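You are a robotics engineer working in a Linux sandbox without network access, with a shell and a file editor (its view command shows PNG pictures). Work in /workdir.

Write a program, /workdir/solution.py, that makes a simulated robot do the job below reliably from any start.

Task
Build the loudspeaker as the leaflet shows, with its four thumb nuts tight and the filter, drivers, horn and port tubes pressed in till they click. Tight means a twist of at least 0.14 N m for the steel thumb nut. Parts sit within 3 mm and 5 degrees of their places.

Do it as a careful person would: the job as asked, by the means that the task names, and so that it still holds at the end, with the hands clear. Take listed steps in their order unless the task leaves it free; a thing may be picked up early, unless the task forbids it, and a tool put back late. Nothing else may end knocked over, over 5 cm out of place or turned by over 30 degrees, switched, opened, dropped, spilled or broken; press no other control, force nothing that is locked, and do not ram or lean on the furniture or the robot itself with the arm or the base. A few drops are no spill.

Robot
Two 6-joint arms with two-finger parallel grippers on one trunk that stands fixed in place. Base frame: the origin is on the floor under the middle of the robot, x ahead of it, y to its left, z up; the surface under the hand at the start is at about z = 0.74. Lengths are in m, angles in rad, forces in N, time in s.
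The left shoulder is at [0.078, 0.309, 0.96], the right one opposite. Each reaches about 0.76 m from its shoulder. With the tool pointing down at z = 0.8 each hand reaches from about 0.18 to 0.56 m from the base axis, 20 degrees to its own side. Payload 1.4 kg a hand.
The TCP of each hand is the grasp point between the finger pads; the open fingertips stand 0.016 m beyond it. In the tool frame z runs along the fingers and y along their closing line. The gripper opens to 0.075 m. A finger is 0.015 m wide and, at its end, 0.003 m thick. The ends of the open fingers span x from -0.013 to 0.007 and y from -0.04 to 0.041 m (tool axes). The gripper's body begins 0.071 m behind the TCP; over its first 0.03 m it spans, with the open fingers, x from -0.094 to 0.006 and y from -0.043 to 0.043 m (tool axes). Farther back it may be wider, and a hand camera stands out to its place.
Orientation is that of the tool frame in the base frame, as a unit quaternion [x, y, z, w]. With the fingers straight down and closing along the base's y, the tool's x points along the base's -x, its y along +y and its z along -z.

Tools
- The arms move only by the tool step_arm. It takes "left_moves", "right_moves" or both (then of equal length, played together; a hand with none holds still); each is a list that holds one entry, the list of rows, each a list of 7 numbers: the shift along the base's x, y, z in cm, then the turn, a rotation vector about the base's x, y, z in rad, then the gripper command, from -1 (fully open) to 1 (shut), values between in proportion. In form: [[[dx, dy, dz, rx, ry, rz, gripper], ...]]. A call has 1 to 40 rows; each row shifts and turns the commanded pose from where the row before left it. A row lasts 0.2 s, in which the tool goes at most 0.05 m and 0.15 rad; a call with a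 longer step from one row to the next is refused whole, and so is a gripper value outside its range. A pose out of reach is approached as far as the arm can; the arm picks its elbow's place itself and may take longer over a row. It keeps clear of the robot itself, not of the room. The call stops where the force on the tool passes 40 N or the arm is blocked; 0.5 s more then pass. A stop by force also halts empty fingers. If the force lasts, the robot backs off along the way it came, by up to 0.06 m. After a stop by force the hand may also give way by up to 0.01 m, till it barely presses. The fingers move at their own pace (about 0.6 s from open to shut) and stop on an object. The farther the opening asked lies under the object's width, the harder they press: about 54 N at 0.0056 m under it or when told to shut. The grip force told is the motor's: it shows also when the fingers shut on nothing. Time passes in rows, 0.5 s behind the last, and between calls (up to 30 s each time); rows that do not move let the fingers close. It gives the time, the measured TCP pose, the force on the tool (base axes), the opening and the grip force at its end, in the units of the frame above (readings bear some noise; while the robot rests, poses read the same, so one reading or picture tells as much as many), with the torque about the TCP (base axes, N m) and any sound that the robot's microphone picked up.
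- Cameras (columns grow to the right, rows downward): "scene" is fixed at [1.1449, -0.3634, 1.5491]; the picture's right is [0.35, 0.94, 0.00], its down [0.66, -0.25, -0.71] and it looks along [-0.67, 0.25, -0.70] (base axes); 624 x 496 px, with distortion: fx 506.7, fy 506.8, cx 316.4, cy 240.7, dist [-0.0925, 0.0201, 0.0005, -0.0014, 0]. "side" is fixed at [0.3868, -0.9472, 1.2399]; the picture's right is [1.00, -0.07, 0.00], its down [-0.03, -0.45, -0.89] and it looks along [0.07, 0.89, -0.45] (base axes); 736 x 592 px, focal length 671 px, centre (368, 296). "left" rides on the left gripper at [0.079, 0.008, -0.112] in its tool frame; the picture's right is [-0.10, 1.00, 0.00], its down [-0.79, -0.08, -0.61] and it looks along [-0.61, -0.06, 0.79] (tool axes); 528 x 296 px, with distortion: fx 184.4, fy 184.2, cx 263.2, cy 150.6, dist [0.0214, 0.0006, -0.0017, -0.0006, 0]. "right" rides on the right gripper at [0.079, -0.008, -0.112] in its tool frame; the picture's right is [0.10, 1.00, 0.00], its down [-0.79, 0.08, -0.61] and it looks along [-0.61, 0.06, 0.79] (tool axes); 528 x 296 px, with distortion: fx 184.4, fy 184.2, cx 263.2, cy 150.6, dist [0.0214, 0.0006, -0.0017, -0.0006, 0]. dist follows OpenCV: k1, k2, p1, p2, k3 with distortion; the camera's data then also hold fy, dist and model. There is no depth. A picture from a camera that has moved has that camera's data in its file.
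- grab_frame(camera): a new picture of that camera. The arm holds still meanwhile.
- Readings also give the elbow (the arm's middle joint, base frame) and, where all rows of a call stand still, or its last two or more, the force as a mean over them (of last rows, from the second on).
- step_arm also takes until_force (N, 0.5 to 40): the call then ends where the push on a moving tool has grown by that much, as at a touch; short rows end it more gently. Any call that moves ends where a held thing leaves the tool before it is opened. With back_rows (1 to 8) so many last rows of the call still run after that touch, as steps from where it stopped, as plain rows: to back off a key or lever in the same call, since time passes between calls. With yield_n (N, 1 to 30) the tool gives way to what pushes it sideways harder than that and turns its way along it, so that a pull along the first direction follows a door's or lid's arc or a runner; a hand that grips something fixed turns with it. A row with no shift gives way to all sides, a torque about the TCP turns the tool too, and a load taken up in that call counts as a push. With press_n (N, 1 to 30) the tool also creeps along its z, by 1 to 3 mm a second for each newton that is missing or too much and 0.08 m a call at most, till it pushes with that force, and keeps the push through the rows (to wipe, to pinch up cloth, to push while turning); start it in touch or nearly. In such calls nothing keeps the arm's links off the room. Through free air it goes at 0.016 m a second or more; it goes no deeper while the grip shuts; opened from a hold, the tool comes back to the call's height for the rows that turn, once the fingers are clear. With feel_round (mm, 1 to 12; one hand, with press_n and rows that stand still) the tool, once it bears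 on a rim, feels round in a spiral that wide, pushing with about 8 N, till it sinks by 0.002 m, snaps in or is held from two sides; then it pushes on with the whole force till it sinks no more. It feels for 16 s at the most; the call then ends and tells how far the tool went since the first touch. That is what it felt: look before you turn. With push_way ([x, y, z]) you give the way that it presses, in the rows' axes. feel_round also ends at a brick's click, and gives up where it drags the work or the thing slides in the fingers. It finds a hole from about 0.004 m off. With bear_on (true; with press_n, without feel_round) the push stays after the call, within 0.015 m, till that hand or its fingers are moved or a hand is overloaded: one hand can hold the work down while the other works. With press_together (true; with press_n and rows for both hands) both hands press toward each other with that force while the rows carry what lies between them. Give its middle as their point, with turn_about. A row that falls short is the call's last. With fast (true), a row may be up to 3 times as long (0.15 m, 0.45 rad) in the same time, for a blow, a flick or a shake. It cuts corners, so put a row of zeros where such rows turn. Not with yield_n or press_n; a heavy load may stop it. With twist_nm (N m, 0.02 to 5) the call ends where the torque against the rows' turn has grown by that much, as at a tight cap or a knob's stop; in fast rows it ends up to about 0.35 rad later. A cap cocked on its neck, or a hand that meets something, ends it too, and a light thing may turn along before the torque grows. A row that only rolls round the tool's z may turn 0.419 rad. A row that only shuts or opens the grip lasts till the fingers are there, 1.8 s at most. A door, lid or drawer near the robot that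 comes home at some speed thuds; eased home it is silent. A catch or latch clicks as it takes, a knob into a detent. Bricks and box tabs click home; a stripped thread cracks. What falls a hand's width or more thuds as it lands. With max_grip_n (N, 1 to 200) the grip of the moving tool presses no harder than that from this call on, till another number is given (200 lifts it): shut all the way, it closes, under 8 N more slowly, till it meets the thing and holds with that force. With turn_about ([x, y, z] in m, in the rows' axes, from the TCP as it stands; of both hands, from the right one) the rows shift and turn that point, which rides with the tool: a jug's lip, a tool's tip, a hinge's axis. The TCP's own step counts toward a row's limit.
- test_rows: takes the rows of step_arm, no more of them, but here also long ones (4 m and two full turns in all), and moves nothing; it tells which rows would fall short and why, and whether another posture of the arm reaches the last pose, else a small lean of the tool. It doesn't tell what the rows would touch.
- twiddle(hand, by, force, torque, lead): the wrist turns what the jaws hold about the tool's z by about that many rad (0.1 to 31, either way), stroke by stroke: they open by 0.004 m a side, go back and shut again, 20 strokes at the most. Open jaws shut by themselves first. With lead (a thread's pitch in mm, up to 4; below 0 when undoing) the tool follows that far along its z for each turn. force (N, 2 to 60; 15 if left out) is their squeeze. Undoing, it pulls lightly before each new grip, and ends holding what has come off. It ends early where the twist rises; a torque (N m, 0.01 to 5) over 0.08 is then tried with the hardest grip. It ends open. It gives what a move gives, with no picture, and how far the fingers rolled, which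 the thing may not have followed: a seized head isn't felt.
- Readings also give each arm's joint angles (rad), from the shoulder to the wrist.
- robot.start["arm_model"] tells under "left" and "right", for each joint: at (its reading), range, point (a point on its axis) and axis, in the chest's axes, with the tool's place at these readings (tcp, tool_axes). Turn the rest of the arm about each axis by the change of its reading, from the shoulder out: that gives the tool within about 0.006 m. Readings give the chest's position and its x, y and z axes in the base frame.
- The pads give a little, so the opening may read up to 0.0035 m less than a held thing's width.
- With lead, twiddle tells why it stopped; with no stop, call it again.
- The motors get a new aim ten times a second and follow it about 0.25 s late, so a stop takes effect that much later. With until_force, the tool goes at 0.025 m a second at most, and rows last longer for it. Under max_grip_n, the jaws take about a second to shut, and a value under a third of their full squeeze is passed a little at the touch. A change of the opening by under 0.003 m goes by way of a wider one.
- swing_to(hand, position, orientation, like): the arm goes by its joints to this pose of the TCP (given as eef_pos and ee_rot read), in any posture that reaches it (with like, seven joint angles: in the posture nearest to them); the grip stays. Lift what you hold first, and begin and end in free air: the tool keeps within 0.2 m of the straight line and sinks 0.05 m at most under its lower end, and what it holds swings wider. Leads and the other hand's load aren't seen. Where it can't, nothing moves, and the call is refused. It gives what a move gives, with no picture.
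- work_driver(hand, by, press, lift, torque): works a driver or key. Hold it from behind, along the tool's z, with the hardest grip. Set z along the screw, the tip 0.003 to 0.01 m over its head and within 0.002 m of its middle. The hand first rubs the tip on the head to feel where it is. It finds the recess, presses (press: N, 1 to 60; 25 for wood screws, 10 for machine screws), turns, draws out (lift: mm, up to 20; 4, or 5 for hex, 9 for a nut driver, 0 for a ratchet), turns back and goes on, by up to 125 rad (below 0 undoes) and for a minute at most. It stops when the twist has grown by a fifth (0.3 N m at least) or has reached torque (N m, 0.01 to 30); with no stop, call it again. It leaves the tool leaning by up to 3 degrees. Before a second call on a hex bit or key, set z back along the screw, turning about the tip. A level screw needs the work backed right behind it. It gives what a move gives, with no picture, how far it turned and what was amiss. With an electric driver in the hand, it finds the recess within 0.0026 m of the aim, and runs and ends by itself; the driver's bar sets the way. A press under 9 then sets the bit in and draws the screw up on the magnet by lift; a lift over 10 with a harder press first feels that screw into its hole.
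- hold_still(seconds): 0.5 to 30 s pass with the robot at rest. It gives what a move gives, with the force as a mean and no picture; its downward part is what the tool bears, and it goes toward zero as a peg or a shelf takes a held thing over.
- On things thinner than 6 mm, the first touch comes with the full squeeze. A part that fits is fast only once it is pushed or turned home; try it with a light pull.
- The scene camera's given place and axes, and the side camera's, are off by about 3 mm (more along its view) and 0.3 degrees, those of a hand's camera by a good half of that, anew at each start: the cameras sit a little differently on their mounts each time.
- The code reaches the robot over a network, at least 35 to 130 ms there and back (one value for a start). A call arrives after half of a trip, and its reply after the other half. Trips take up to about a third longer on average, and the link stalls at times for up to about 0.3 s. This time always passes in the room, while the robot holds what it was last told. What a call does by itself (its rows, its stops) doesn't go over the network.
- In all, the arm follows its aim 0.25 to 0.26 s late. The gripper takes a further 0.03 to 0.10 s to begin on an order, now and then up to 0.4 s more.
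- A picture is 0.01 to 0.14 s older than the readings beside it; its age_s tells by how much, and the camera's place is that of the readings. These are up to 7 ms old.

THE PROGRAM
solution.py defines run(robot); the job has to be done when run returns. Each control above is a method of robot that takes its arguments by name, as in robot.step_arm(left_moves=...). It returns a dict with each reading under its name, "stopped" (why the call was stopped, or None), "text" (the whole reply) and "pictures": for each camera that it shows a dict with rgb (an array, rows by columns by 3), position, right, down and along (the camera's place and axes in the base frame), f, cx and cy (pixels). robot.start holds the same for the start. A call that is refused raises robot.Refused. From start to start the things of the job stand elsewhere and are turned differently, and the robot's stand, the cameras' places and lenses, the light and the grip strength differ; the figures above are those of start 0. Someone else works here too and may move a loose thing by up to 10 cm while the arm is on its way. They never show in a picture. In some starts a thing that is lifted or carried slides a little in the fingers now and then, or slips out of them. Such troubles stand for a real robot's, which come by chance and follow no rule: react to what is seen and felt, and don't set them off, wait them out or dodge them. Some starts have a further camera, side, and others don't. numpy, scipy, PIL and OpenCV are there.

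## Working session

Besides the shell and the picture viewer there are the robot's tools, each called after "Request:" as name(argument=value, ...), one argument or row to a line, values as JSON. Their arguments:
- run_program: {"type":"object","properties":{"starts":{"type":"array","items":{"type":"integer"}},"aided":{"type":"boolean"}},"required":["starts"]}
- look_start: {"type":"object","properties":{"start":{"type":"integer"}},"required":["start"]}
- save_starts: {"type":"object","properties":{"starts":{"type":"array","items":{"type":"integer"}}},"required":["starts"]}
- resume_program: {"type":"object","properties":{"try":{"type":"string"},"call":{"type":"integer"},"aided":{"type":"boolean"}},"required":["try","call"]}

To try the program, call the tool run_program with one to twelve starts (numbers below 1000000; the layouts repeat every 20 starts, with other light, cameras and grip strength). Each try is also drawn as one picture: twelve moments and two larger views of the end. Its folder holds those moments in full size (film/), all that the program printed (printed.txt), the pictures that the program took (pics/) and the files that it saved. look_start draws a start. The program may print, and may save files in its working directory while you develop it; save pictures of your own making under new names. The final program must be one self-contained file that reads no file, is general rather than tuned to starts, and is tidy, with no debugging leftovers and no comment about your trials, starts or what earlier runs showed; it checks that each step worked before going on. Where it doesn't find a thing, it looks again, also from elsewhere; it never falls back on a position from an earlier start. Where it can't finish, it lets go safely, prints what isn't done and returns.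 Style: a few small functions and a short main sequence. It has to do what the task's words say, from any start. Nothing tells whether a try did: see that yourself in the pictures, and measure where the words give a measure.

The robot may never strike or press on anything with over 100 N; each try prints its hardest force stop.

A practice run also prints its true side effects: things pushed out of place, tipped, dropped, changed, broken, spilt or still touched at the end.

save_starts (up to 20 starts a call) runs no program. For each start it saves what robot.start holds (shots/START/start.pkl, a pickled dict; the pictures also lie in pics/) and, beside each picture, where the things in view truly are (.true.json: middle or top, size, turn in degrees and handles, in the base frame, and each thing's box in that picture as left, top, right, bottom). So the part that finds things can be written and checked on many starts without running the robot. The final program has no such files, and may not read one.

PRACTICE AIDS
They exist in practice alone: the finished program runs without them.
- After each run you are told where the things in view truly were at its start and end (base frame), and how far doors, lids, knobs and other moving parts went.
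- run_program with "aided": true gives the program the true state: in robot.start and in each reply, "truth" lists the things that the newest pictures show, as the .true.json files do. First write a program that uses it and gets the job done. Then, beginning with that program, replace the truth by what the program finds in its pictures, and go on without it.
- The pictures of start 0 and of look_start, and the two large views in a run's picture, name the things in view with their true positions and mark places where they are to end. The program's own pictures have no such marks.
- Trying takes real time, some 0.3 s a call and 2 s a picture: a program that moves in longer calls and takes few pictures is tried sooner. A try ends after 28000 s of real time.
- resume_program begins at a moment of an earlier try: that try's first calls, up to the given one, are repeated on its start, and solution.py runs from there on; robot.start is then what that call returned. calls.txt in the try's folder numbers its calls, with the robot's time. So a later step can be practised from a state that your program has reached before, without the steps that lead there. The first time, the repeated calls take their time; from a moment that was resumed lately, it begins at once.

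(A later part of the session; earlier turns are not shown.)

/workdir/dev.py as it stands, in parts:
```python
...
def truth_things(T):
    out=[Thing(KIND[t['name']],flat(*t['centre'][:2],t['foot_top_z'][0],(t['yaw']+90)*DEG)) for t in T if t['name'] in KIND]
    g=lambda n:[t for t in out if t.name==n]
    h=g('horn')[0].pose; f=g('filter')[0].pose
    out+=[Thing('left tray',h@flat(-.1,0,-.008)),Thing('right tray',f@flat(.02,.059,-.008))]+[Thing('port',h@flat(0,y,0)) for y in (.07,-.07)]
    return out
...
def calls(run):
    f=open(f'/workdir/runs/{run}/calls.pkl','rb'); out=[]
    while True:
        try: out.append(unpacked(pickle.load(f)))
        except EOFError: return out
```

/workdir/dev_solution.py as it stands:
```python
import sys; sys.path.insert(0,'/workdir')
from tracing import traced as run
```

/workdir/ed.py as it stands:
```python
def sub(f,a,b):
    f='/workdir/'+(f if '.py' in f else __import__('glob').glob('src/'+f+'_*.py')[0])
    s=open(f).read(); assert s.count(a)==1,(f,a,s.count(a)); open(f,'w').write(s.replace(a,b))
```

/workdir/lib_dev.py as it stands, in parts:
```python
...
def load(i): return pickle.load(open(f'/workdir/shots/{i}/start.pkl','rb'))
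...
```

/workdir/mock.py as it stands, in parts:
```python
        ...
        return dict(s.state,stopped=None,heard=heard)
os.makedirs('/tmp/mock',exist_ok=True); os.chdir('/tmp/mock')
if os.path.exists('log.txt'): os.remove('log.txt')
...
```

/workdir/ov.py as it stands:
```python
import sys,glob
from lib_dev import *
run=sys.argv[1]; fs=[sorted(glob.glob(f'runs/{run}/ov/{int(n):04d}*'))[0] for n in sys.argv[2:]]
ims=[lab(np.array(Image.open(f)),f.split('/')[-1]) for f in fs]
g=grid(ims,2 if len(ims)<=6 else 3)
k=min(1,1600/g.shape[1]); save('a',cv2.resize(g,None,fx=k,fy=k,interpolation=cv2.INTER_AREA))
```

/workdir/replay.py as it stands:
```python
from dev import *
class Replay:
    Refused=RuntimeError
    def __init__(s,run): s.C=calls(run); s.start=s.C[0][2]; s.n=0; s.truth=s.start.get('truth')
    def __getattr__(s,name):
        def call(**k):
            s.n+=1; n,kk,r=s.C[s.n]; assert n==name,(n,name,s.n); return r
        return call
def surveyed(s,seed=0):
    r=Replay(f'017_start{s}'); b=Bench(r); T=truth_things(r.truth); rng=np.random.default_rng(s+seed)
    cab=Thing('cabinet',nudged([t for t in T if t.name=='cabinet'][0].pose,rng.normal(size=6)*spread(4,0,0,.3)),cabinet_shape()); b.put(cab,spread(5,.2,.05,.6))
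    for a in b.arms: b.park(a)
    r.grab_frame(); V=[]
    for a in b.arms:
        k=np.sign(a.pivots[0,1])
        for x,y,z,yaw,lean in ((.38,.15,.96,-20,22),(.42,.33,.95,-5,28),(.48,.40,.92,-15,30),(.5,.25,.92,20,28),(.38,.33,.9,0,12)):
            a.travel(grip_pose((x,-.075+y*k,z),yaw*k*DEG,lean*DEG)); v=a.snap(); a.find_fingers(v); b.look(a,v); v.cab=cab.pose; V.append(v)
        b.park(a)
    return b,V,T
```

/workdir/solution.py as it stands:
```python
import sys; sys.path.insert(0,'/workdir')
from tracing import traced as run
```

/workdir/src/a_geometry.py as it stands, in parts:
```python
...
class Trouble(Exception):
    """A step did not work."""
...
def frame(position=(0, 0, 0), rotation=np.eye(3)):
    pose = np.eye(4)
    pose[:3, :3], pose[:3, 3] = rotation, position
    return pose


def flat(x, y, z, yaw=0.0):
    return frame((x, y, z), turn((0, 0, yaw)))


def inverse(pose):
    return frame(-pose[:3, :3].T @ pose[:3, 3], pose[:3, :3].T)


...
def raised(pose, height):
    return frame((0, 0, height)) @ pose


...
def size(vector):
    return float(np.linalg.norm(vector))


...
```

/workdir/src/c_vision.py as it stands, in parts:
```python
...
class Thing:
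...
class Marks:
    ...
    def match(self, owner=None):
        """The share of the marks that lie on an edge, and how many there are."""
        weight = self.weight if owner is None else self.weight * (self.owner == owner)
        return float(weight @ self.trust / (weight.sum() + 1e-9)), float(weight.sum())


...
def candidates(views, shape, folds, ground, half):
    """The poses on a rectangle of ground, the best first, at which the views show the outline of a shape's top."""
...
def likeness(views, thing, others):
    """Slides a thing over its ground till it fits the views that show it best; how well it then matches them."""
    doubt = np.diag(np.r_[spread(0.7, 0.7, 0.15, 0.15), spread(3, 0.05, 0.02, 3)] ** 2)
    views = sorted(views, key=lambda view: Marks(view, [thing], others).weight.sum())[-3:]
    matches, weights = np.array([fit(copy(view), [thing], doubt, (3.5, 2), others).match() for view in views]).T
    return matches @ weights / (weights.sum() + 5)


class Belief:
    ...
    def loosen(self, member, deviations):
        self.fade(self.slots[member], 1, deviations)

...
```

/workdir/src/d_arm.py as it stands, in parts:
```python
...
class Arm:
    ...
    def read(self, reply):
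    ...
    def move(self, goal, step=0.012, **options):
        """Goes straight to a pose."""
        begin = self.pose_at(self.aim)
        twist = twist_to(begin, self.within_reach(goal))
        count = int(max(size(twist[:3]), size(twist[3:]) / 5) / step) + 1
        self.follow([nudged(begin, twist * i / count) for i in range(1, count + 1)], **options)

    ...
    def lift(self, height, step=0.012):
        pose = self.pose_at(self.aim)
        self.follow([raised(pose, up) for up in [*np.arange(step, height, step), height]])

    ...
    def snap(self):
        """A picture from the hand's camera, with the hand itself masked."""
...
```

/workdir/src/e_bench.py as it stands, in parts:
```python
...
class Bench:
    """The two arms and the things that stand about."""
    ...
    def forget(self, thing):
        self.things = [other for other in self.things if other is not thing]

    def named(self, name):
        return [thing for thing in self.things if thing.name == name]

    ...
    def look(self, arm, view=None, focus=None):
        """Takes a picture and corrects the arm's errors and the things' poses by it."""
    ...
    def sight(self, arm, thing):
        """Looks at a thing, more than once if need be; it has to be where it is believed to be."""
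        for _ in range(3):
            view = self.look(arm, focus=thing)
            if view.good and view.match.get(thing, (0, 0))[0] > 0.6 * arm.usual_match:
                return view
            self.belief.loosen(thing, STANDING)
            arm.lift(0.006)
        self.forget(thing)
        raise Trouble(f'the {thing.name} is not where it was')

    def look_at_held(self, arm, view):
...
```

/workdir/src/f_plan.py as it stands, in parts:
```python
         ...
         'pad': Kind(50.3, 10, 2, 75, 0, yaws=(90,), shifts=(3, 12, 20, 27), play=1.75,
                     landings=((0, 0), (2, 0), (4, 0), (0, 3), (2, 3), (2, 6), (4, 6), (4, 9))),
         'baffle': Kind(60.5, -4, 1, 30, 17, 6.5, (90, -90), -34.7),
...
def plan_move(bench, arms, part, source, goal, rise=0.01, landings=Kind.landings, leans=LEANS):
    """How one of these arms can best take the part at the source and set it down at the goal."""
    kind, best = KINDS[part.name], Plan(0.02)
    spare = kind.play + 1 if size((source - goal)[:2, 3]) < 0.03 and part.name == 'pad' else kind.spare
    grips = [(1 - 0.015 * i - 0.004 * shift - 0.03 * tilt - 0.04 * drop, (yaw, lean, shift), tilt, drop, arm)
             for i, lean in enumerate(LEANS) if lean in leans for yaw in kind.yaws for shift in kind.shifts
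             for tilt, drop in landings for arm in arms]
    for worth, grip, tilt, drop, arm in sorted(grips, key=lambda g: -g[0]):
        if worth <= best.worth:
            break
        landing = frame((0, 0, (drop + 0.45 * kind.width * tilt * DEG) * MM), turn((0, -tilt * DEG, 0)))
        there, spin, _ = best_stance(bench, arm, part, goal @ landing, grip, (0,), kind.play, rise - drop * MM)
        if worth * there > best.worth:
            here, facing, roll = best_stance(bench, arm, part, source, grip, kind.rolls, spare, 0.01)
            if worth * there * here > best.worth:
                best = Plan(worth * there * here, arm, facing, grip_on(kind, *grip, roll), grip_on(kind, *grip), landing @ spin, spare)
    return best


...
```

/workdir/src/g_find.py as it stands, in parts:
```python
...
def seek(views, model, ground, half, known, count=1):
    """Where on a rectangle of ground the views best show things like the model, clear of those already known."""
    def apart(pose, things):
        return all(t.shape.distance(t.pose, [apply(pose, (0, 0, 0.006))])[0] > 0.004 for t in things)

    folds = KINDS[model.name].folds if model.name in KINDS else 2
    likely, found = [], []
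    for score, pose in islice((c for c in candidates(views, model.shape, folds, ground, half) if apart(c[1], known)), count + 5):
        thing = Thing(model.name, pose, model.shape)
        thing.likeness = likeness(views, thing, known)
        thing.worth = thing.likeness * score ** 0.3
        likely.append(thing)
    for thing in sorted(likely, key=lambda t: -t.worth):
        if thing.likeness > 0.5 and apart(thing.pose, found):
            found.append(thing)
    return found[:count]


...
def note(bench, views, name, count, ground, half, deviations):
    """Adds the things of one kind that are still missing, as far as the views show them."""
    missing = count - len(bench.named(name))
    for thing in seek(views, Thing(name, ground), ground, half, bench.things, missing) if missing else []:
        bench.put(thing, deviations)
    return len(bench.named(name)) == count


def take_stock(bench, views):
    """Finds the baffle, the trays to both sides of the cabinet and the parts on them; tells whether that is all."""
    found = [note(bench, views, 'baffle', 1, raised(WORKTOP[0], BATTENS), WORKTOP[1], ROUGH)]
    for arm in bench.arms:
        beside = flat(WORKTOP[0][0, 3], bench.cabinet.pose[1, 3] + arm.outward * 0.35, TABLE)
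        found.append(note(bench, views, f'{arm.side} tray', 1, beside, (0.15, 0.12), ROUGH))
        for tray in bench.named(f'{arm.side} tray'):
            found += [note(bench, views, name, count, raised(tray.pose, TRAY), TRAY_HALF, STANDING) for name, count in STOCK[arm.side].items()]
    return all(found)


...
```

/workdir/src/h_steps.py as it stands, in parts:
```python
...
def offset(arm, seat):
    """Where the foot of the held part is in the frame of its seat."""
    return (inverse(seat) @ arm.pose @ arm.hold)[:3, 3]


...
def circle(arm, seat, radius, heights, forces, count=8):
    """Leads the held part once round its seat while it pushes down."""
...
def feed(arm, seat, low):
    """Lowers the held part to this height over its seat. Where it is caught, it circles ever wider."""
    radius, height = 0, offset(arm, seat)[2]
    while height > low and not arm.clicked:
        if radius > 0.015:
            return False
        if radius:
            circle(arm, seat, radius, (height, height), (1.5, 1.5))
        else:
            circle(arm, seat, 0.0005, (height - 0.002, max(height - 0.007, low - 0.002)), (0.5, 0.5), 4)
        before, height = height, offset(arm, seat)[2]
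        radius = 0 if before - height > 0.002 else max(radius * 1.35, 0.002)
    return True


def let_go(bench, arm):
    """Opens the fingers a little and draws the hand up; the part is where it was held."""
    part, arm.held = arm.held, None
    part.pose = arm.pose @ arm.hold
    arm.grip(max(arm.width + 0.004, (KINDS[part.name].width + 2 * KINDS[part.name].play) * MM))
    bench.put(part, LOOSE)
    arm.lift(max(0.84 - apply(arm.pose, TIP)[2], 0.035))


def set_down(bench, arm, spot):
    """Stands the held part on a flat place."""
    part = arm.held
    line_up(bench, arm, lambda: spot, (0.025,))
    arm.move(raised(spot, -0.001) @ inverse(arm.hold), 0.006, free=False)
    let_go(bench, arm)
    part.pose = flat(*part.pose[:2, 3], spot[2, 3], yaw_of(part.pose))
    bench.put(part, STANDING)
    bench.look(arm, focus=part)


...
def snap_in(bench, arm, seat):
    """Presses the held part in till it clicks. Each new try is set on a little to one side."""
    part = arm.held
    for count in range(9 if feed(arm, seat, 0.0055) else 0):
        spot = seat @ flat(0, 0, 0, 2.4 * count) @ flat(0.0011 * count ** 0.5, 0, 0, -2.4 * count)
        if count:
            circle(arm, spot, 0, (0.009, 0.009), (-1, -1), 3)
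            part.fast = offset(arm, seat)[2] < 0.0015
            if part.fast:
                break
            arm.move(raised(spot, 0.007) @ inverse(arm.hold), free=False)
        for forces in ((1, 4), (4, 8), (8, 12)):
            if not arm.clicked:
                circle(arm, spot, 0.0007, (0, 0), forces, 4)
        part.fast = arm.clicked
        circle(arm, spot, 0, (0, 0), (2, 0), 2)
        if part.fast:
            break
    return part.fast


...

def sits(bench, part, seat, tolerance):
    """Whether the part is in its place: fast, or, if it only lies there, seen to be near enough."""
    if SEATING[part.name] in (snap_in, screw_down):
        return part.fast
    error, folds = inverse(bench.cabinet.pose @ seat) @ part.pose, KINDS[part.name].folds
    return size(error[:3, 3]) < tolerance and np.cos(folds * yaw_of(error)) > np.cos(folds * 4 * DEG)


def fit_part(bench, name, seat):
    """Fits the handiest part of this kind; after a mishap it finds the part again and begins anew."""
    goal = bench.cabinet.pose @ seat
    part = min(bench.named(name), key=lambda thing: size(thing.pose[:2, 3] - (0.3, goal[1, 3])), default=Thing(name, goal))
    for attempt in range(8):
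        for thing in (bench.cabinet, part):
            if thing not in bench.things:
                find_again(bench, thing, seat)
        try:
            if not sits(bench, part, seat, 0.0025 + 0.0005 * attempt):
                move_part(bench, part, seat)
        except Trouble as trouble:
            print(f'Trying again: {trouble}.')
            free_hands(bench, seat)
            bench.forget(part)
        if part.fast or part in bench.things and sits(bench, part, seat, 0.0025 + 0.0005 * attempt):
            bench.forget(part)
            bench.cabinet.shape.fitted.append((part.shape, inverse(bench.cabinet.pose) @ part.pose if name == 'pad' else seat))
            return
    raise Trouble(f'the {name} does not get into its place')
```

```bash
cd /workdir && awk '/checkpoint 0/,/checkpoint 1/' runs/018_start60/log.txt | cut -c1-150 | tail -n +5;  awk '/checkpoint 1/,/checkpoint 2/' runs/018_start58/log.txt | cut -c1-150 | grep -v "r0.5" | head -52
```

```text
  #32 taken [0.1 0.8 -0.0] w35.4 F[-2.2 -0.5 1.5] Mz-0.01 tilt 0
  #35 look r 0.83/791  [-1.2 0.1 -1.3 -0.1 -0.0 -0.0] cab 0.83/559
  #35 held 0.82/54 [0.1 0.0 -1.5 0.1 0.7 0.1] vs grasp [0.1 -1.5 0.7]
  #37 look r 0.84/391  [-0.1 -0.1 -0.3 -0.0 -0.1 0.1] cab 0.84/362
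  #37 lined [0.0 -0.3 11.3] cab [0.0 -0.3 11.3] T[-0.9 -1.1 11.0 -1.0 1.0]
    #38 r0.5 f0.5 [-1.1 -0.4 4.8] T[-2.0 -0.1 5.0 0.0 0.0] w35.4 F[-3.0 -0.9 1.8] Mz-0.04
    #39 r0.7 f4.0 [-1.7 -0.1 4.1] T[-2.0 -0.1 5.0 0.0 0.0] w35.4 F[-4.2 -2.1 4.9] Mz0.01
    #40 r0.7 f8.0 [-1.9 -0.7 3.2] T[-2.0 -0.1 5.0 0.0 0.0] w35.4 F[-3.3 -2.0 8.9] Mz-0.01
    #41 r0.7 f12.0 [-2.8 -0.4 1.7] T[-2.1 0.9 4.0 0.0 1.0] w35.4 F[-7.0 -2.8 11.8] Mz-0.01
    #42 r0.0 f0.0 [-1.0 -0.8 3.5] T[-2.0 -0.1 4.0 0.0 1.0] w35.4 F[-10.6 -5.1 -0.7] Mz0.03
    #43 r0.0 f-1.0 [-0.5 1.2 9.4] T[-1.0 -0.1 9.0 -1.0 1.0] w35.4 F[-1.6 -0.7 -2.0] Mz0.02
    #45 r0.7 f4.0 [-1.5 -0.4 3.8] T[-2.0 -0.1 4.0 0.0 1.0] w35.4 F[-4.8 -1.7 4.6] Mz-0.03
    #46 r0.7 f8.0 [-2.3 -0.2 2.4] T[-2.0 -0.1 4.0 0.0 1.0] w35.4 F[-10.2 -3.2 9.5] Mz0.00
    #47 r0.7 f12.0 [-2.8 -0.4 1.7] T[-2.0 -0.1 4.0 0.0 1.0] w35.4 F[-6.2 -1.1 12.3] Mz-0.05
    #48 r0.0 f0.0 [-1.3 0.8 3.6] T[-2.0 -0.1 4.0 0.0 1.0] w35.4 F[-3.9 -2.7 0.5] Mz0.02
    #49 r0.0 f-1.0 [1.3 -2.2 9.0] T[0.1 -2.0 9.0 0.0 1.0] w35.4 F[3.4 2.2 -2.3] Mz-0.02
    #51 r0.7 f4.0 [1.1 -1.5 4.6] T[1.2 -2.9 5.0 0.0 1.0] w35.4 F[4.8 2.6 4.3] Mz-0.08
    #52 r0.7 f8.0 [0.9 -2.5 3.2] T[1.2 -2.9 5.0 0.0 1.0] w35.4 F[3.9 2.8 9.2] Mz-0.03
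    #53 r0.7 f12.0 [0.7 -3.3 2.6] T[1.2 -2.9 4.0 0.0 1.0] w35.4 F[3.3 2.4 12.3] Mz-0.05
    #54 r0.0 f0.0 [2.1 -2.8 4.7] T[1.2 -2.9 5.0 0.0 1.0] w35.4 F[11.3 5.8 -0.8] Mz-0.02
    #55 r0.0 f-1.0 [3.3 -0.0 13.9] T[2.1 -1.9 14.0 0.0 1.0] w35.4 F[-3.9 -2.8 -1.5] Mz0.01
    #57 r0.7 f4.0 [0.4 -0.7 3.8] T[1.1 -1.9 4.0 0.0 1.0] w35.4 F[-12.4 -6.2 5.8] Mz0.03
    #58 r0.7 f8.0 [1.2 -2.7 3.7] T[1.1 -1.9 4.0 0.0 1.0] w35.4 F[7.5 4.1 9.5] Mz-0.08
    #59 r0.7 f12.0 [0.7 -2.4 2.3] T[1.1 -1.9 4.0 0.0 1.0] w35.4 F[-1.8 0.7 12.2] Mz-0.01
    #60 r0.0 f0.0 [1.4 -1.0 4.2] T[1.1 -1.9 4.0 0.0 1.0] w35.4 F[5.2 2.6 -0.9] Mz0.04
    #61 r0.0 f-1.0 [-0.3 0.2 11.3] T[-0.9 -1.1 10.0 0.0 0.0] w35.4 F[12.2 6.3 -2.0] Mz0.03
    #63 r0.7 f4.0 [-2.1 -2.0 4.0] T[-2.9 -2.2 5.0 0.0 1.0] w35.4 F[1.5 0.7 6.1] Mz0.02
    #64 r0.7 f8.0 [-2.4 -2.7 3.2] T[-2.9 -2.2 4.0 0.0 1.0] w35.4 F[-5.1 -2.2 8.6] Mz-0.04
    #65 r0.7 f12.0 [-2.9 -2.5 2.6] T[-2.9 -2.2 4.0 0.0 1.0] w35.4 F[-1.4 0.8 13.4] Mz-0.01
    #66 r0.0 f0.0 [-0.9 -2.3 4.9] T[-1.9 -2.1 5.0 0.0 1.0] w35.4 F[7.5 3.7 -1.1] Mz0.03
    #67 r0.0 f-1.0 [3.0 -3.7 9.6] T[1.3 -3.9 9.0 0.0 1.0] w35.4 F[-13.4 -5.3 -1.3] Mz-0.03
    #69 r0.7 f4.0 [1.9 -5.0 4.2] T[1.3 -4.9 5.0 0.0 1.0] w35.4 F[-3.9 -2.2 4.8] Mz-0.03
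    #70 r0.7 f8.0 [1.1 -4.2 3.6] T[1.3 -4.9 5.0 0.0 1.0] w35.4 F[4.5 2.1 8.5] Mz0.01
    #71 r0.7 f12.0 [0.6 -4.5 2.3] T[1.3 -4.9 4.0 0.0 1.0] w35.4 F[-5.7 -1.8 12.6] Mz0.00
    #72 r0.0 f0.0 [2.5 -5.3 4.9] T[1.3 -4.9 5.0 0.0 1.0] w35.4 F[10.5 4.3 1.2] Mz0.05
    #73 r0.0 f-1.0 [-0.6 0.6 9.1] T[-1.0 -0.1 8.0 0.0 1.0] w35.4 F[1.9 0.6 -1.6] Mz-0.02
    #75 r0.7 f4.0 [-1.3 1.3 4.1] T[-1.1 0.9 4.0 0.0 1.0] w35.4 F[2.3 2.0 4.8] Mz-0.05
    #76 r0.7 f8.0 [-2.0 1.2 2.7] T[-1.1 0.9 4.0 0.0 1.0] w35.4 F[-9.0 -4.3 8.8] Mz-0.04
    #77 r0.7 f12.0 [-2.6 1.2 2.1] T[-1.1 0.9 4.0 0.0 1.0] w35.4 F[0.0 -0.3 13.0] Mz-0.05
    #78 r0.0 f0.0 [-1.4 1.7 4.5] T[-1.1 0.9 4.0 0.0 1.0] w35.4 F[-0.3 -1.0 -0.6] Mz0.03
    #79 r0.0 f-1.0 [-0.4 -2.3 9.4] T[-1.9 -2.1 9.0 0.0 1.0] w35.4 F[4.9 1.5 -2.0] Mz-0.02
    #81 r0.7 f4.0 [-2.8 -2.8 4.8] T[-2.8 -3.2 5.0 0.0 1.0] w35.4 F[7.6 3.3 6.0] Mz0.00
    #82 r0.7 f8.0 [-2.8 -4.0 3.2] T[-2.8 -3.2 4.0 0.0 1.0] w35.4 F[-2.7 -1.3 9.6] Mz-0.03
    #83 r0.7 f12.0 [-3.1 -4.3 2.1] T[-2.8 -3.2 5.0 0.0 1.0] w35.4 F[-9.4 -2.6 13.7] Mz-0.02
    #84 r0.0 f0.0 [-1.7 -4.1 4.1] T[-2.8 -3.2 5.0 0.0 1.0] w35.4 F[-8.7 -4.0 0.4] Mz-0.04
    #85 r0.0 f-1.0 [3.5 0.3 10.8] T[2.0 0.1 10.0 0.0 0.0] w35.4 F[-4.4 -2.4 -1.7] Mz-0.02
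  #87 t=125.2 step_arm {} stopped=None | heard: snap
    #87 r0.7 f4.0 [-0.0 0.4 -0.8] T[0.0 0.0 0.0 0.0 1.0] w35.4 F[-12.7 -5.2 4.2] Mz-0.09
    #88 r0.0 f0.0 [0.7 0.2 0.1] T[0.0 0.0 0.0 0.0 0.0] w35.4 F[11.4 5.5 -1.0] Mz-0.09
  #88 let go at [0.7 0.2 0.1] T[0.0 0.0 0.0 0.0 0.0] w35.4 F[11.4 5.5 -1.0] Mz-0.09
  #91 look r 0.82/831  [0.5 0.4 -0.4 0.0 -0.1 -0.0] 
#91 t=130 SET filter seen [-0.2 0.0 1.1 -0.3] T[0.0 0.0 0.0 0.0 0.0] fast
== checkpoint 1 at call 91 t=130.2
== checkpoint 1 at call 49 t=75.4
#49 t=75 TAKE brace right worth 0.57 lean 31 drop 0 [622.0 -404.4 747.9]
  #51 look r 0.80/617  [0.3 -0.1 0.7 0.0 -0.4 0.1] bra 0.81/140
  #53 look r 0.77/677  [-0.1 -0.4 0.1 0.1 -0.0 0.0] bra 0.78/157
  #54 taken [0.6 0.5 0.1] w6.0 F[4.7 1.1 2.0] Mz-0.14 tilt 10
  #58 look r 0.79/1525  [-0.4 -0.9 -1.1 -0.1 0.0 0.1] 
    #61 r1.0 f1.5 [-93.5 175.9 20.8] T[-93.9 175.8 27.0 8.0 1.0] w5.6 F[0.4 1.1 2.0] Mz-0.05
    #62 r1.0 f1.5 [-93.0 173.5 13.7] T[-93.6 173.8 21.0 7.0 1.0] w5.6 F[-1.1 0.6 2.6] Mz-0.04
    #63 r1.0 f1.5 [-90.7 169.9 13.2] T[-92.3 170.9 21.0 7.0 1.0] w5.6 F[-1.0 1.6 6.8] Mz-0.07
  #66 squared [-1.0 0.0 -3.0 -0.0 0.0 -0.0] w4.9 F[-1.2 -0.6 -0.1] Mz-0.01 1
  #68 look r 0.78/712  [0.3 -0.1 0.6 -0.0 -0.0 -0.0] cab 0.77/489
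  #68 held 0.81/112 [-0.6 -0.1 0.4 -0.1 -0.4 0.4] vs grasp [-0.6 0.4 -0.4]
  #70 look r 0.78/726  [0.0 -0.1 0.0 0.1 0.1 -0.1] cab 0.78/500
  #70 held 0.80/112 [-0.0 -0.0 -0.0 0.1 0.0 -0.1] vs grasp [-0.6 0.4 -0.3]
  #71 lined [-0.4 -0.3 68.4] cab [0.4 0.3 68.4] T[0.0 1.9 69.0 1.0 0.0]
    #74 r2.0 f1.5 [-0.6 1.3 65.6] T[-0.1 2.9 65.0 1.0 1.0] w4.8 F[3.6 1.8 3.3] Mz-0.07
    #75 r2.7 f1.5 [-0.4 2.9 65.0] T[-0.4 4.9 65.0 1.0 1.0] w4.8 F[3.9 2.0 1.6] Mz-0.04
    #76 r3.6 f1.5 [-1.3 3.2 65.4] T[-1.4 4.8 65.0 1.0 1.0] w4.8 F[2.8 3.0 2.4] Mz-0.05
    #77 r4.9 f1.5 [-2.2 3.3 65.7] T[-2.5 5.6 66.0 1.0 0.0] w4.8 F[5.9 4.4 1.7] Mz-0.05
    #78 r6.6 f1.5 [-2.7 5.9 64.7] T[-2.7 7.6 64.0 1.0 1.0] w4.8 F[0.6 1.8 1.5] Mz-0.07
    #79 r9.0 f1.5 [-8.6 -0.8 61.6] T[-8.9 0.8 62.0 1.0 0.0] w4.8 F[-3.6 -3.4 -1.0] Mz-0.03
    #83 r2.0 f1.5 [1.1 0.1 42.5] T[-0.9 0.8 43.0 0.0 1.0] w4.8 F[-7.8 -5.4 -0.7] Mz0.00
  #91 let go at [-0.4 -1.2 -0.3] T[0.2 -0.1 0.0 0.0 0.0] w5.7 F[4.6 2.2 1.3] Mz-0.04
  #94 look r 0.79/805  [-0.2 -0.1 0.0 -0.1 -0.0 -0.0] bra 0.68/86
#94 t=154 SET brace seen [-0.4 -1.9 6.4 -0.1] T[0.2 -0.1 0.0 0.0 0.0] 
#94 t=154 TAKE brace right worth 0.87 lean 31 drop 0 [561.2 -51.3 758.4]
  #96 look r 0.80/825  [0.4 -0.0 -0.1 0.1 0.0 -0.1] bra 0.73/99
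  #98 look r 0.78/705  [-0.4 0.1 -0.0 -0.0 -0.0 0.0] bra 0.70/74
  #101 taken [-0.3 -0.2 -0.2] w5.1 F[2.2 2.0 -0.8] Mz-0.03 tilt 1
  #105 look r 0.80/1505  [-0.0 -0.4 -0.4 -0.0 0.0 0.0] 
    #108 r1.0 f1.5 [-89.9 170.6 28.6] T[-90.5 173.2 21.0 7.0 0.0] w5.1 F[-0.2 0.0 5.0] Mz-0.03
    #109 r1.0 f1.5 [-90.0 170.1 28.6] T[-90.5 173.2 21.0 7.0 0.0] w5.1 F[-1.0 2.4 2.3] Mz-0.10
    #110 r1.0 f1.5 [-89.3 170.2 28.5] T[-90.5 173.2 21.0 7.0 1.0] w5.1 F[-1.0 1.1 6.5] Mz-0.09
  #113 squared [-1.2 0.0 -2.9 0.0 0.4 -0.0] w4.9 F[-0.9 -0.4 -0.3] Mz0.05 0
  #115 look r 0.78/726  [0.1 -0.3 0.5 0.0 -0.0 -0.0] cab 0.78/496
  #115 held 0.80/111 [1.4 -0.2 0.9 0.1 0.1 0.3] vs grasp [1.4 0.9 0.1]
  #117 look r 0.78/722  [0.5 -0.6 -0.4 -0.1 0.0 -0.1] cab 0.78/499
  #117 held 0.81/111 [-0.0 -0.0 -0.0 0.0 -0.0 0.0] vs grasp [1.4 0.9 0.1]
  #117 lined [1.0 0.5 71.2] cab [-1.0 -0.5 71.2] T[-1.1 2.8 73.0 1.0 0.0]
    #120 r2.0 f1.5 [0.2 0.3 63.4] T[0.8 4.0 66.0 1.0 0.0] w4.9 F[2.9 2.7 3.9] Mz-0.08
    #121 r2.7 f1.5 [-0.3 0.6 63.8] T[0.6 5.0 66.0 1.0 1.0] w4.9 F[-3.9 -0.8 0.7] Mz-0.06
    #122 r3.6 f1.5 [0.6 2.1 63.1] T[1.5 6.1 66.0 1.0 1.0] w4.9 F[-9.5 -5.6 -0.4] Mz0.02
    #123 r4.9 f1.5 [0.0 1.2 64.1] T[0.5 6.0 66.0 1.0 1.0] w4.9 F[6.5 4.8 2.8] Mz-0.09
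    #124 r6.6 f1.5 [-0.1 2.6 63.2] T[0.4 7.0 66.0 1.0 1.0] w4.9 F[1.7 1.6 2.4] Mz-0.03
    #125 r9.0 f1.5 [-1.8 3.6 63.2] T[-0.7 7.9 65.0 1.0 1.0] w4.9 F[-11.2 -4.0 -0.5] Mz-0.07
    #126 r12.1 f1.5 [-8.5 -2.3 60.1] T[-9.9 0.7 61.0 0.0 1.0] w4.9 F[4.0 2.0 0.6] Mz-0.05
  #135 let go at [1.3 -1.9 0.4] T[0.2 -0.1 2.0 0.0 1.0] w5.6 F[-9.2 -5.6 0.6] Mz-0.06
  #138 look r 0.79/798  [-0.6 0.5 0.5 -0.1 0.0 0.1] bra 0.71/85
#138 t=224 SET brace seen [0.1 -2.1 1.1 -0.2] T[0.2 -0.1 0.0 0.0 0.0] 
== checkpoint 2 at call 138 t=224.2
```

```bash
cd /workdir && grep -l feel_round old/*.py runs/*/solution.py 2>/dev/null | head; for s in 50 51 53 56 58 59 60 65; do awk '/checkpoint 1/,/checkpoint 3/' runs/018_start$s/log.txt | grep -E "lined|SET" | sed -E 's/.*lined.*cab/cab/; s/.*SET brace//' | tr '\n' ' '; echo; done; python3 ov.py 018_start58 68 94 138 70
```

```text
runs/006_start0/solution.py
runs/006_start1/solution.py
runs/006_start2/solution.py
runs/006_start3/solution.py
cab [-0.9 0.6 70.5] T[-0.7 -0.4 70.0 0.0 0.0]  seen [-0.3 0.5 2.3 0.2] T[0.2 -0.5 0.0 0.0 0.0]  cab [-0.4 -0.9 71.1] T[-0.2 0.5 72.0 0.0 0.0]  seen [-0.1 -0.9 1.9 -0.2] T[0.6 -0.6 0.0 0.0 0.0]  
cab [-0.6 1.6 67.1] T[-0.5 6.8 69.0 1.0 1.0] cab [-1.0 -0.2 67.9] T[-1.4 5.7 70.0 0.0 1.0] cab [-0.9 -0.5 69.4] T[-1.4 5.7 72.0 0.0 0.0] cab [-91.2 168.8 44.7] T[-91.4 174.5 46.0 7.0 0.0] cab [0.3 1.0 69.5] T[1.0 1.9 69.0 0.0 0.0]  seen [-0.5 -0.5 1.8 -0.0] T[-0.9 -0.3 0.0 0.0 0.0]  cab [0.3 -1.1 66.6] T[-0.5 4.2 69.0 0.0 0.0]  seen [-0.1 -4.7 3.8 -0.5] T[-0.1 -0.8 0.0 0.0 0.0]  cab [0.6 0.3 70.8] T[-0.2 1.2 72.0 0.0 0.0]  seen [0.5 -1.7 1.5 -0.6] T[-0.1 0.2 0.0 0.0 0.0]  
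cab [0.5 0.3 71.0] T[-0.1 2.1 72.0 1.0 0.0]  seen [0.9 -1.1 1.5 0.3] T[-1.0 0.1 0.0 0.0 0.0]  cab [-1.0 0.6 70.5] T[-2.1 2.8 72.0 0.0 0.0]  seen [-0.0 -1.8 1.3 -0.6] T[-1.0 -0.2 0.0 0.0 0.0]  
cab [0.1 -0.1 70.7] T[-1.0 1.5 71.0 1.0 1.0]  seen [-0.7 -0.3 2.2 0.0] T[-1.0 0.5 0.0 0.0 0.0]  cab [-0.9 -0.8 69.9] T[-2.0 -0.4 70.0 0.0 1.0]  seen [0.0 0.1 2.1 -0.4] T[-1.0 0.6 0.0 0.0 0.0]  
cab [0.4 0.3 68.4] T[0.0 1.9 69.0 1.0 0.0]  seen [-0.4 -1.9 6.4 -0.1] T[0.2 -0.1 0.0 0.0 0.0]  cab [-1.0 -0.5 71.2] T[-1.1 2.8 73.0 1.0 0.0]  seen [0.1 -2.1 1.1 -0.2] T[0.2 -0.1 0.0 0.0 0.0]  cab [-0.1 -0.5 68.9] T[-0.4 1.1 70.0 0.0 0.0]  seen [-0.1 -0.4 2.0 -0.0] T[-0.2 0.1 0.0 0.0 0.0]  
cab [-0.7 0.0 71.1] T[-0.7 -2.3 71.0 0.0 1.0]  seen [-0.4 1.2 3.0 0.2] T[0.1 -0.2 0.0 0.0 0.0]  cab [-0.6 -0.4 69.0] T[-0.2 1.2 69.0 0.0 0.0]  seen [-0.4 -0.6 2.6 -0.1] T[-0.2 1.2 0.0 0.0 0.0]  
cab [0.7 0.3 71.4] T[-0.0 1.2 71.0 0.0 1.0]  seen [0.2 -0.0 1.2 -0.1] T[0.1 0.2 0.0 0.0 0.0]  cab [0.7 1.0 70.8] T[-0.3 2.8 71.0 0.0 0.0]  seen [-0.4 -1.0 1.5 -0.2] T[-0.1 0.8 0.0 0.0 0.0]  
cab [0.7 -1.1 71.6] T[1.0 0.7 71.0 0.0 1.0]  seen [0.0 -0.0 2.4 0.0] T[0.0 0.7 0.0 0.0 0.0]  cab [-0.1 0.3 69.2] T[-1.1 1.3 68.0 0.0 1.0]  seen [-0.1 -1.0 1.8 -0.2] T[-0.1 0.3 0.0 0.0 0.0]  
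```

View /workdir/v/a.png

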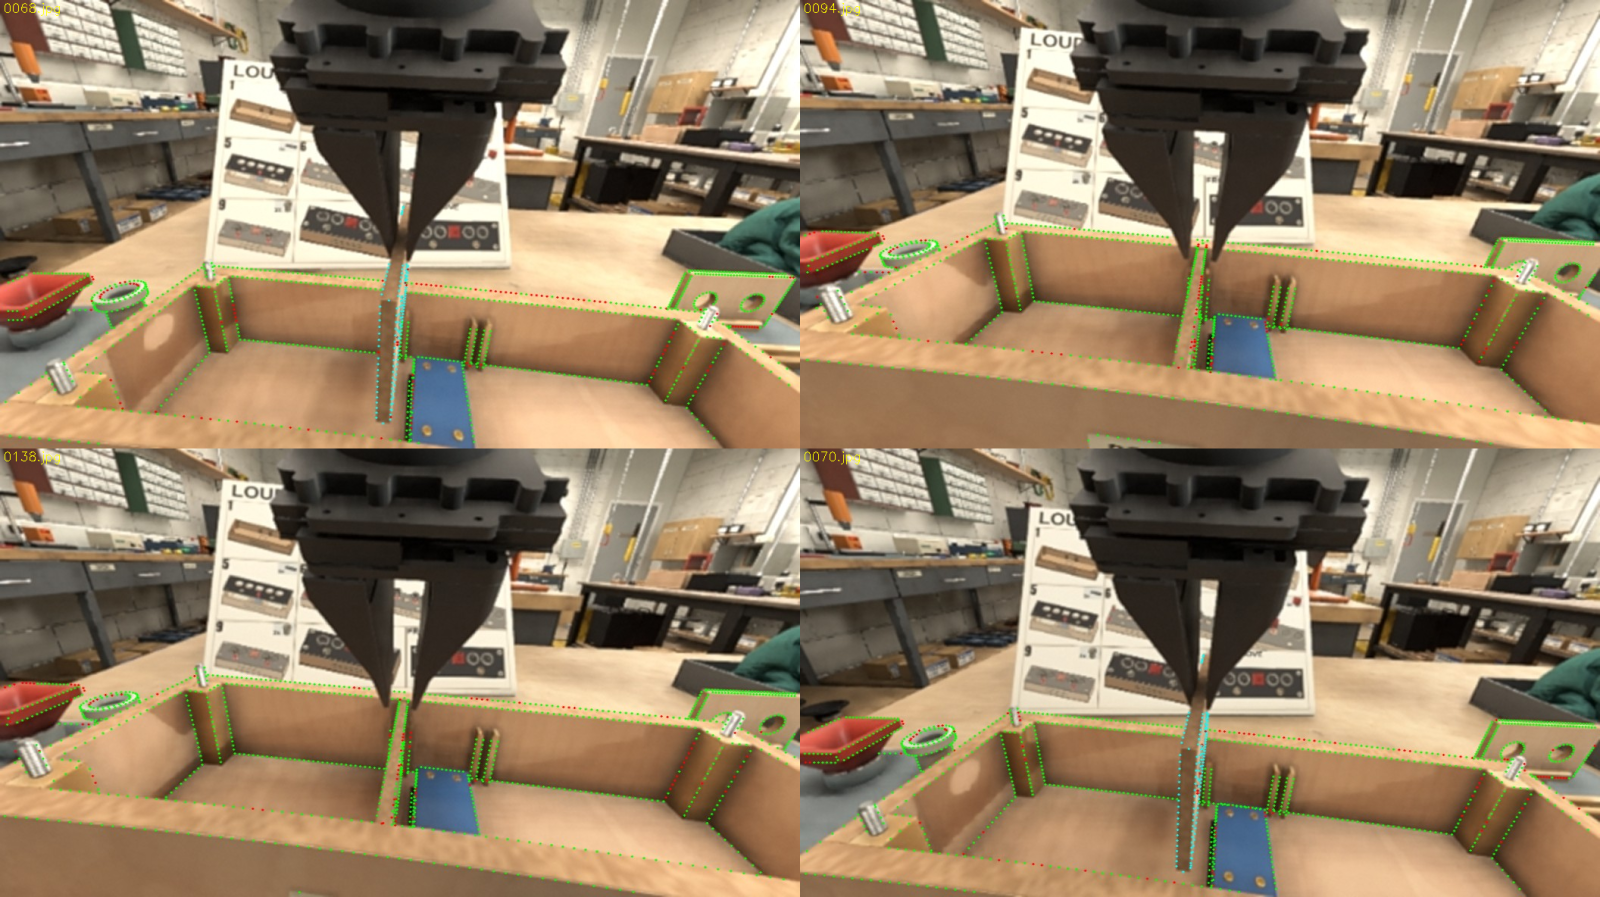

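```bash
cd /workdir && grep -h "look" runs/018_start*/log.txt | grep -v BAD | grep -oE "cab 0\.[0-4][0-9]/[0-9]+" | sort | uniq -c | sort -rn | head -5; python3 - <<'E'
from ed import sub
sub('f',"landings=((0, 0), (2, 0), (4, 0), (0, 3), (2, 3), (2, 6), (4, 6), (4, 9)))","landings=((0, 0), (2, 0), (4, 0), (0, 3), (2, 3), (2, 6), (4, 9), (6, 12), (8, 15)))")
sub('f',"0.03 * tilt - 0.04 * drop","0.02 * tilt - 0.03 * drop")
sub('e','''        """Looks at a thing, more than once if need be; it has to be where it is believed to be."""
        for _ in range(3):
            view = self.look(arm, focus=thing)
            if view.good and view.match.get(thing, (0, 0))[0] > 0.6 * arm.usual_match:
                return view
            self.belief.loosen(thing, STANDING)
            arm.lift(0.006)
        self.forget(thing)
        raise Trouble(f'the {thing.name} is not where it was')
''','''        """Looks at a thing, more than once if need be. Unless hidden, it and the cabinet have to be where they were."""
        for _ in range(3):
            view = self.look(arm, focus=thing)
            shown = [t for t, (_, count) in view.match.items() if (count > 60 if t is self.cabinet else t is thing)]
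            amiss = [t for t in shown if view.match[t][0] < 0.6 * arm.usual_match]
            if not amiss and (view.good or not shown):
                return view
            self.belief.loosen(thing, STANDING)
            arm.lift(0.006)
        lost = (amiss or shown)[0]
        self.forget(lost)
        raise Trouble(f'the {lost.name} is not where it was')
''')
sub('g','''    likely, found = [], []
    for score, pose in islice((c for c in candidates(views, model.shape, folds, ground, half) if apart(c[1], known)), count + 5):
        thing = Thing(model.name, pose, model.shape)
        thing.likeness = likeness(views, thing, known)
        thing.worth = thing.likeness * score ** 0.3
        likely.append(thing)
    for thing in sorted(likely, key=lambda t: -t.worth):
        if thing.likeness > 0.5 and apart(thing.pose, found):
            found.append(thing)
    return found[:count]
''','''    places = (place for place in candidates(views, model.shape, folds, ground, half) if apart(place[1], known))
    scores, found = {Thing(model.name, pose, model.shape): score for score, pose in islice(places, count + 5)}, []
    for _ in range(count):
        likely = [thing for thing in scores if apart(thing.pose, found)]
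        for thing in likely:
            thing.likeness = likeness(views, thing, known + found)
            thing.worth = thing.likeness * scores[thing] ** 0.3
        found += sorted((thing for thing in likely if thing.likeness > 0.55), key=lambda thing: thing.worth)[-1:]
    return found
''')
sub('g','''            found += [note(bench, views, name, count, raised(tray.pose, TRAY), TRAY_HALF, STANDING) for name, count in STOCK[arm.side].items()]
''','''            strip = raised(tray.pose, TRAY), (0.25, TRAY_HALF[1])
            found += [note(bench, views, name, count, *strip, STANDING) for name, count in STOCK[arm.side].items()]
            centre_tray(bench, tray, [part for name in STOCK[arm.side] for part in bench.named(name)])
''')
sub('g','''def take_stock(bench, views):''','''def centre_tray(bench, tray, parts):
    """A tray's ends are hard to see. If parts seem to stand beyond them, it is taken to lie under their middle."""
    along = [(inverse(tray.pose) @ part.pose)[0, 3] for part in parts]
    if any(abs(x) > TRAY_HALF[0] for x in along):
        tray.pose = tray.pose @ flat((min(along) + max(along)) / 2, 0, 0)
        bench.put(tray, ROUGH)


def take_stock(bench, views):''')
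sub('h',"""        if radius > 0.015:
            return False
        if radius:
            circle(arm, seat, radius, (height, height), (1.5, 1.5))""","""        if radius > 0.014:
            return False
        if radius:
            circle(arm, seat, radius, (height, height), (1.5, 1.5), int(6 + 1.5 * radius / MM))""")
sub('h',"""    part = arm.held
    for count in range(9 if feed(arm, seat, 0.0055) else 0):
        spot = seat @ flat(0, 0, 0, 2.4 * count) @ flat(0.0011 * count ** 0.5, 0, 0, -2.4 * count)
""","""    part, drift = arm.held, np.zeros(2)
    for count in range(9 if feed(arm, seat, 0.0055) else 0):
        aside = 0.0007 * count ** 0.5 * np.array([np.cos(2.4 * count), np.sin(2.4 * count)])
        spot = seat @ flat(*aside - drift, 0)
""")
sub('h',"""        if part.fast:
            break
    return part.fast
""","""        if part.fast:
            break
        drift += 0.4 * (offset(arm, seat)[:2] - aside).clip(-0.003, 0.003)
    return part.fast
""")
sub('h',"""    let_go(bench, arm)
    bench.belief.loosen(cabinet""","""    let_go(bench, arm)
    if part.name == 'brace':   # its height shows only from the side
        arm.move(frame((0, 0.06 * arm.outward, 0.02)) @ arm.pose)
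    bench.belief.loosen(cabinet""")
sub('h',"""            if not sits(bench, part, seat, 0.0025 + 0.0005 * attempt):""","""            if not sits(bench, part, seat, attempt):""")
sub('h',"""sits(bench, part, seat, 0.0025 + 0.0005 * attempt):
            bench""","""sits(bench, part, seat, attempt):
            bench""")
sub('h',"def sits(bench, part, seat, tolerance):","def sits(bench, part, seat, attempt):")
sub('h',"return size(error[:3, 3]) < tolerance and","return size(error[:3, 3]) < min(0.002 + 0.0002 * attempt if part.name == 'pad' else 1, 0.003) and")
E
cat > t2.py <<'E'
from replay import *
import dev
for s in map(int,sys.argv[2:]):
    run=f'{sys.argv[1]}_start{s}'; C=calls(run); r=Replay(run); b=Bench(r)
    L=[]; f=open(f'runs/{run}/looks.pkl','rb')
    for _ in range(12): L.append(pickle.load(f))
    b.cabinet.pose=L[-1]['things'][0][1]; b.put(b.cabinet,ROUGH); V=[]
    for l in L:
        a=b.left if l['side']=='left' else b.right; r.n=l['n']-1; a.read(C[r.n][2]); v=a.snap(); v.pose=b.cabinet.pose@inverse(l['things'][0][1])@l['cam']; V.append(v)
    t0=time.time(); ok=take_stock(b,V); T=truth_things(r.truth)
    print(s,ok,'%.0fs'%(time.time()-t0),' '.join('%s %.2f/%.0f'%(t.name[:3],t.likeness,min(size(u.pose[:2,3]-t.pose[:2,3]) for u in T if u.name==t.name)*1e3) for t in b.things))
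E
python3 t2.py 018 50 51 53 56 > f1.txt & python3 t2.py 018 58 59 60 65; wait; cat f1.txt
```

```text
    116 cab 0.00/0
      1 cab 0.49/288
58 True 13s cab 0.00/3 baf 0.86/3 lef 0.80/10 dri 0.84/4 dri 0.83/4 dri 0.84/4 dri 0.81/4 hor 0.83/4 por 0.78/4 por 0.77/3 rig 0.69/7 pad 0.79/3 pad 0.74/3 fil 0.82/1 bra 0.80/1 bra 0.70/3 nut 0.80/2 nut 0.78/1 nut 0.76/1 nut 0.72/1
59 True 12s cab 0.00/10 baf 0.85/9 lef 0.77/19 dri 0.82/12 dri 0.81/12 dri 0.85/12 dri 0.83/12 hor 0.81/12 por 0.76/12 por 0.77/11 rig 0.68/14 pad 0.79/10 pad 0.78/10 fil 0.83/8 bra 0.77/8 bra 0.68/9 nut 0.78/9 nut 0.73/8 nut 0.74/8 nut 0.63/8
60 True 11s cab 0.00/5 baf 0.85/4 lef 0.76/2 dri 0.84/7 dri 0.83/7 dri 0.86/7 dri 0.83/7 hor 0.83/7 por 0.79/7 por 0.78/7 rig 0.71/6 pad 0.86/3 pad 0.84/3 fil 0.85/3 bra 0.78/4 bra 0.69/2 nut 0.79/3 nut 0.80/3 nut 0.72/3 nut 0.72/3
65 True 8s cab 0.00/5 baf 0.84/5 lef 0.79/9 dri 0.83/4 dri 0.82/3 dri 0.84/4 dri 0.81/3 hor 0.84/4 por 0.78/4 por 0.77/3 rig 0.63/12 pad 0.75/7 pad 0.74/7 fil 0.85/6 bra 0.77/6 bra 0.69/7 nut 0.76/6 nut 0.76/6 nut 0.75/7 nut 0.69/6
50 True 11s cab 0.00/6 baf 0.86/4 lef 0.80/5 dri 0.84/7 dri 0.85/5 dri 0.84/6 dri 0.85/6 hor 0.84/6 por 0.80/7 por 0.80/6 rig 0.73/6 pad 0.85/4 pad 0.85/4 fil 0.86/3 bra 0.81/6 bra 0.81/5 nut 0.81/4 nut 0.80/4 nut 0.74/4 nut 0.75/4
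51 True 10s cab 0.00/5 baf 0.82/3 lef 0.75/5 dri 0.83/4 dri 0.76/4 dri 0.76/5 dri 0.77/4 hor 0.77/5 por 0.71/5 por 0.68/6 rig 0.71/7 pad 0.82/7 pad 0.81/7 fil 0.85/8 bra 0.78/7 bra 0.75/8 nut 0.79/6 nut 0.72/6 nut 0.71/7 nut 0.63/7
53 True 10s cab 0.00/4 baf 0.85/3 lef 0.77/11 dri 0.84/4 dri 0.82/4 dri 0.85/5 dri 0.83/5 hor 0.84/5 por 0.80/5 por 0.80/4 rig 0.62/6 pad 0.77/4 pad 0.72/3 fil 0.78/1 bra 0.75/1 bra 0.67/2 nut 0.78/2 nut 0.78/3 nut 0.72/3 nut 0.65/2
56 True 9s cab 0.00/1 baf 0.86/1 lef 0.78/6 dri 0.84/1 dri 0.81/1 dri 0.85/0 dri 0.81/1 hor 0.83/2 por 0.78/2 por 0.78/2 rig 0.68/8 pad 0.72/2 pad 0.68/1 fil 0.84/3 bra 0.77/4 bra 0.71/3 nut 0.79/2 nut 0.76/3 nut 0.73/3 nut 0.70/3
```

```bash
cd /workdir && (timeout 280 python3 mock.py 19 10 2>&1 | tail -12) & (cd /workdir && sed 's#/tmp/mock#/tmp/mock2#g' mock.py > mock2.py && timeout 280 python3 mock2.py 0 18 2>&1 | tail -12); wait; cd /workdir; cp dev_solution.py solution.py
```

```text
18 nut {145: -2}
18 nut {197: -4, 201: -4, 205: -4, 209: -4, 213: -4, 217: -4, 221: -4, 225: -4, 229: -4}
18 nut {325: -1, 329: -3, 333: -4}
18 nut {384: -2, 388: -4, 392: -4}
18 driver {442: -5, 443: -4}
18 driver {468: -4, 469: -2}
18 driver {484: -4, 485: -3}
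18 driver {500: -4, 501: -3}
18 horn {526: -4, 527: -4}
18 port {552: -4, 553: -1}
18 port {568: -5, 569: -4}
18 calls 572 clock 1236 least elbow 0.61
10 nut {140: -1, 144: -3}
10 nut {196: -2, 200: -3, 204: -4, 208: -4, 212: -4, 216: -4}
10 nut {284: -1, 288: -3}
10 nut {331: -2, 335: -3, 339: -4, 343: -4, 347: -4, 351: -4}
10 driver {409: -5, 410: -4}
10 driver {435: -4, 436: -3}
10 driver {451: -5, 452: -4}
10 driver {466: -4, 467: -4}
10 horn {491: -5, 492: -4}
10 port {516: -4, 517: -2}
10 port {532: -6, 533: -4}
10 calls 536 clock 1210 least elbow 0.61
```

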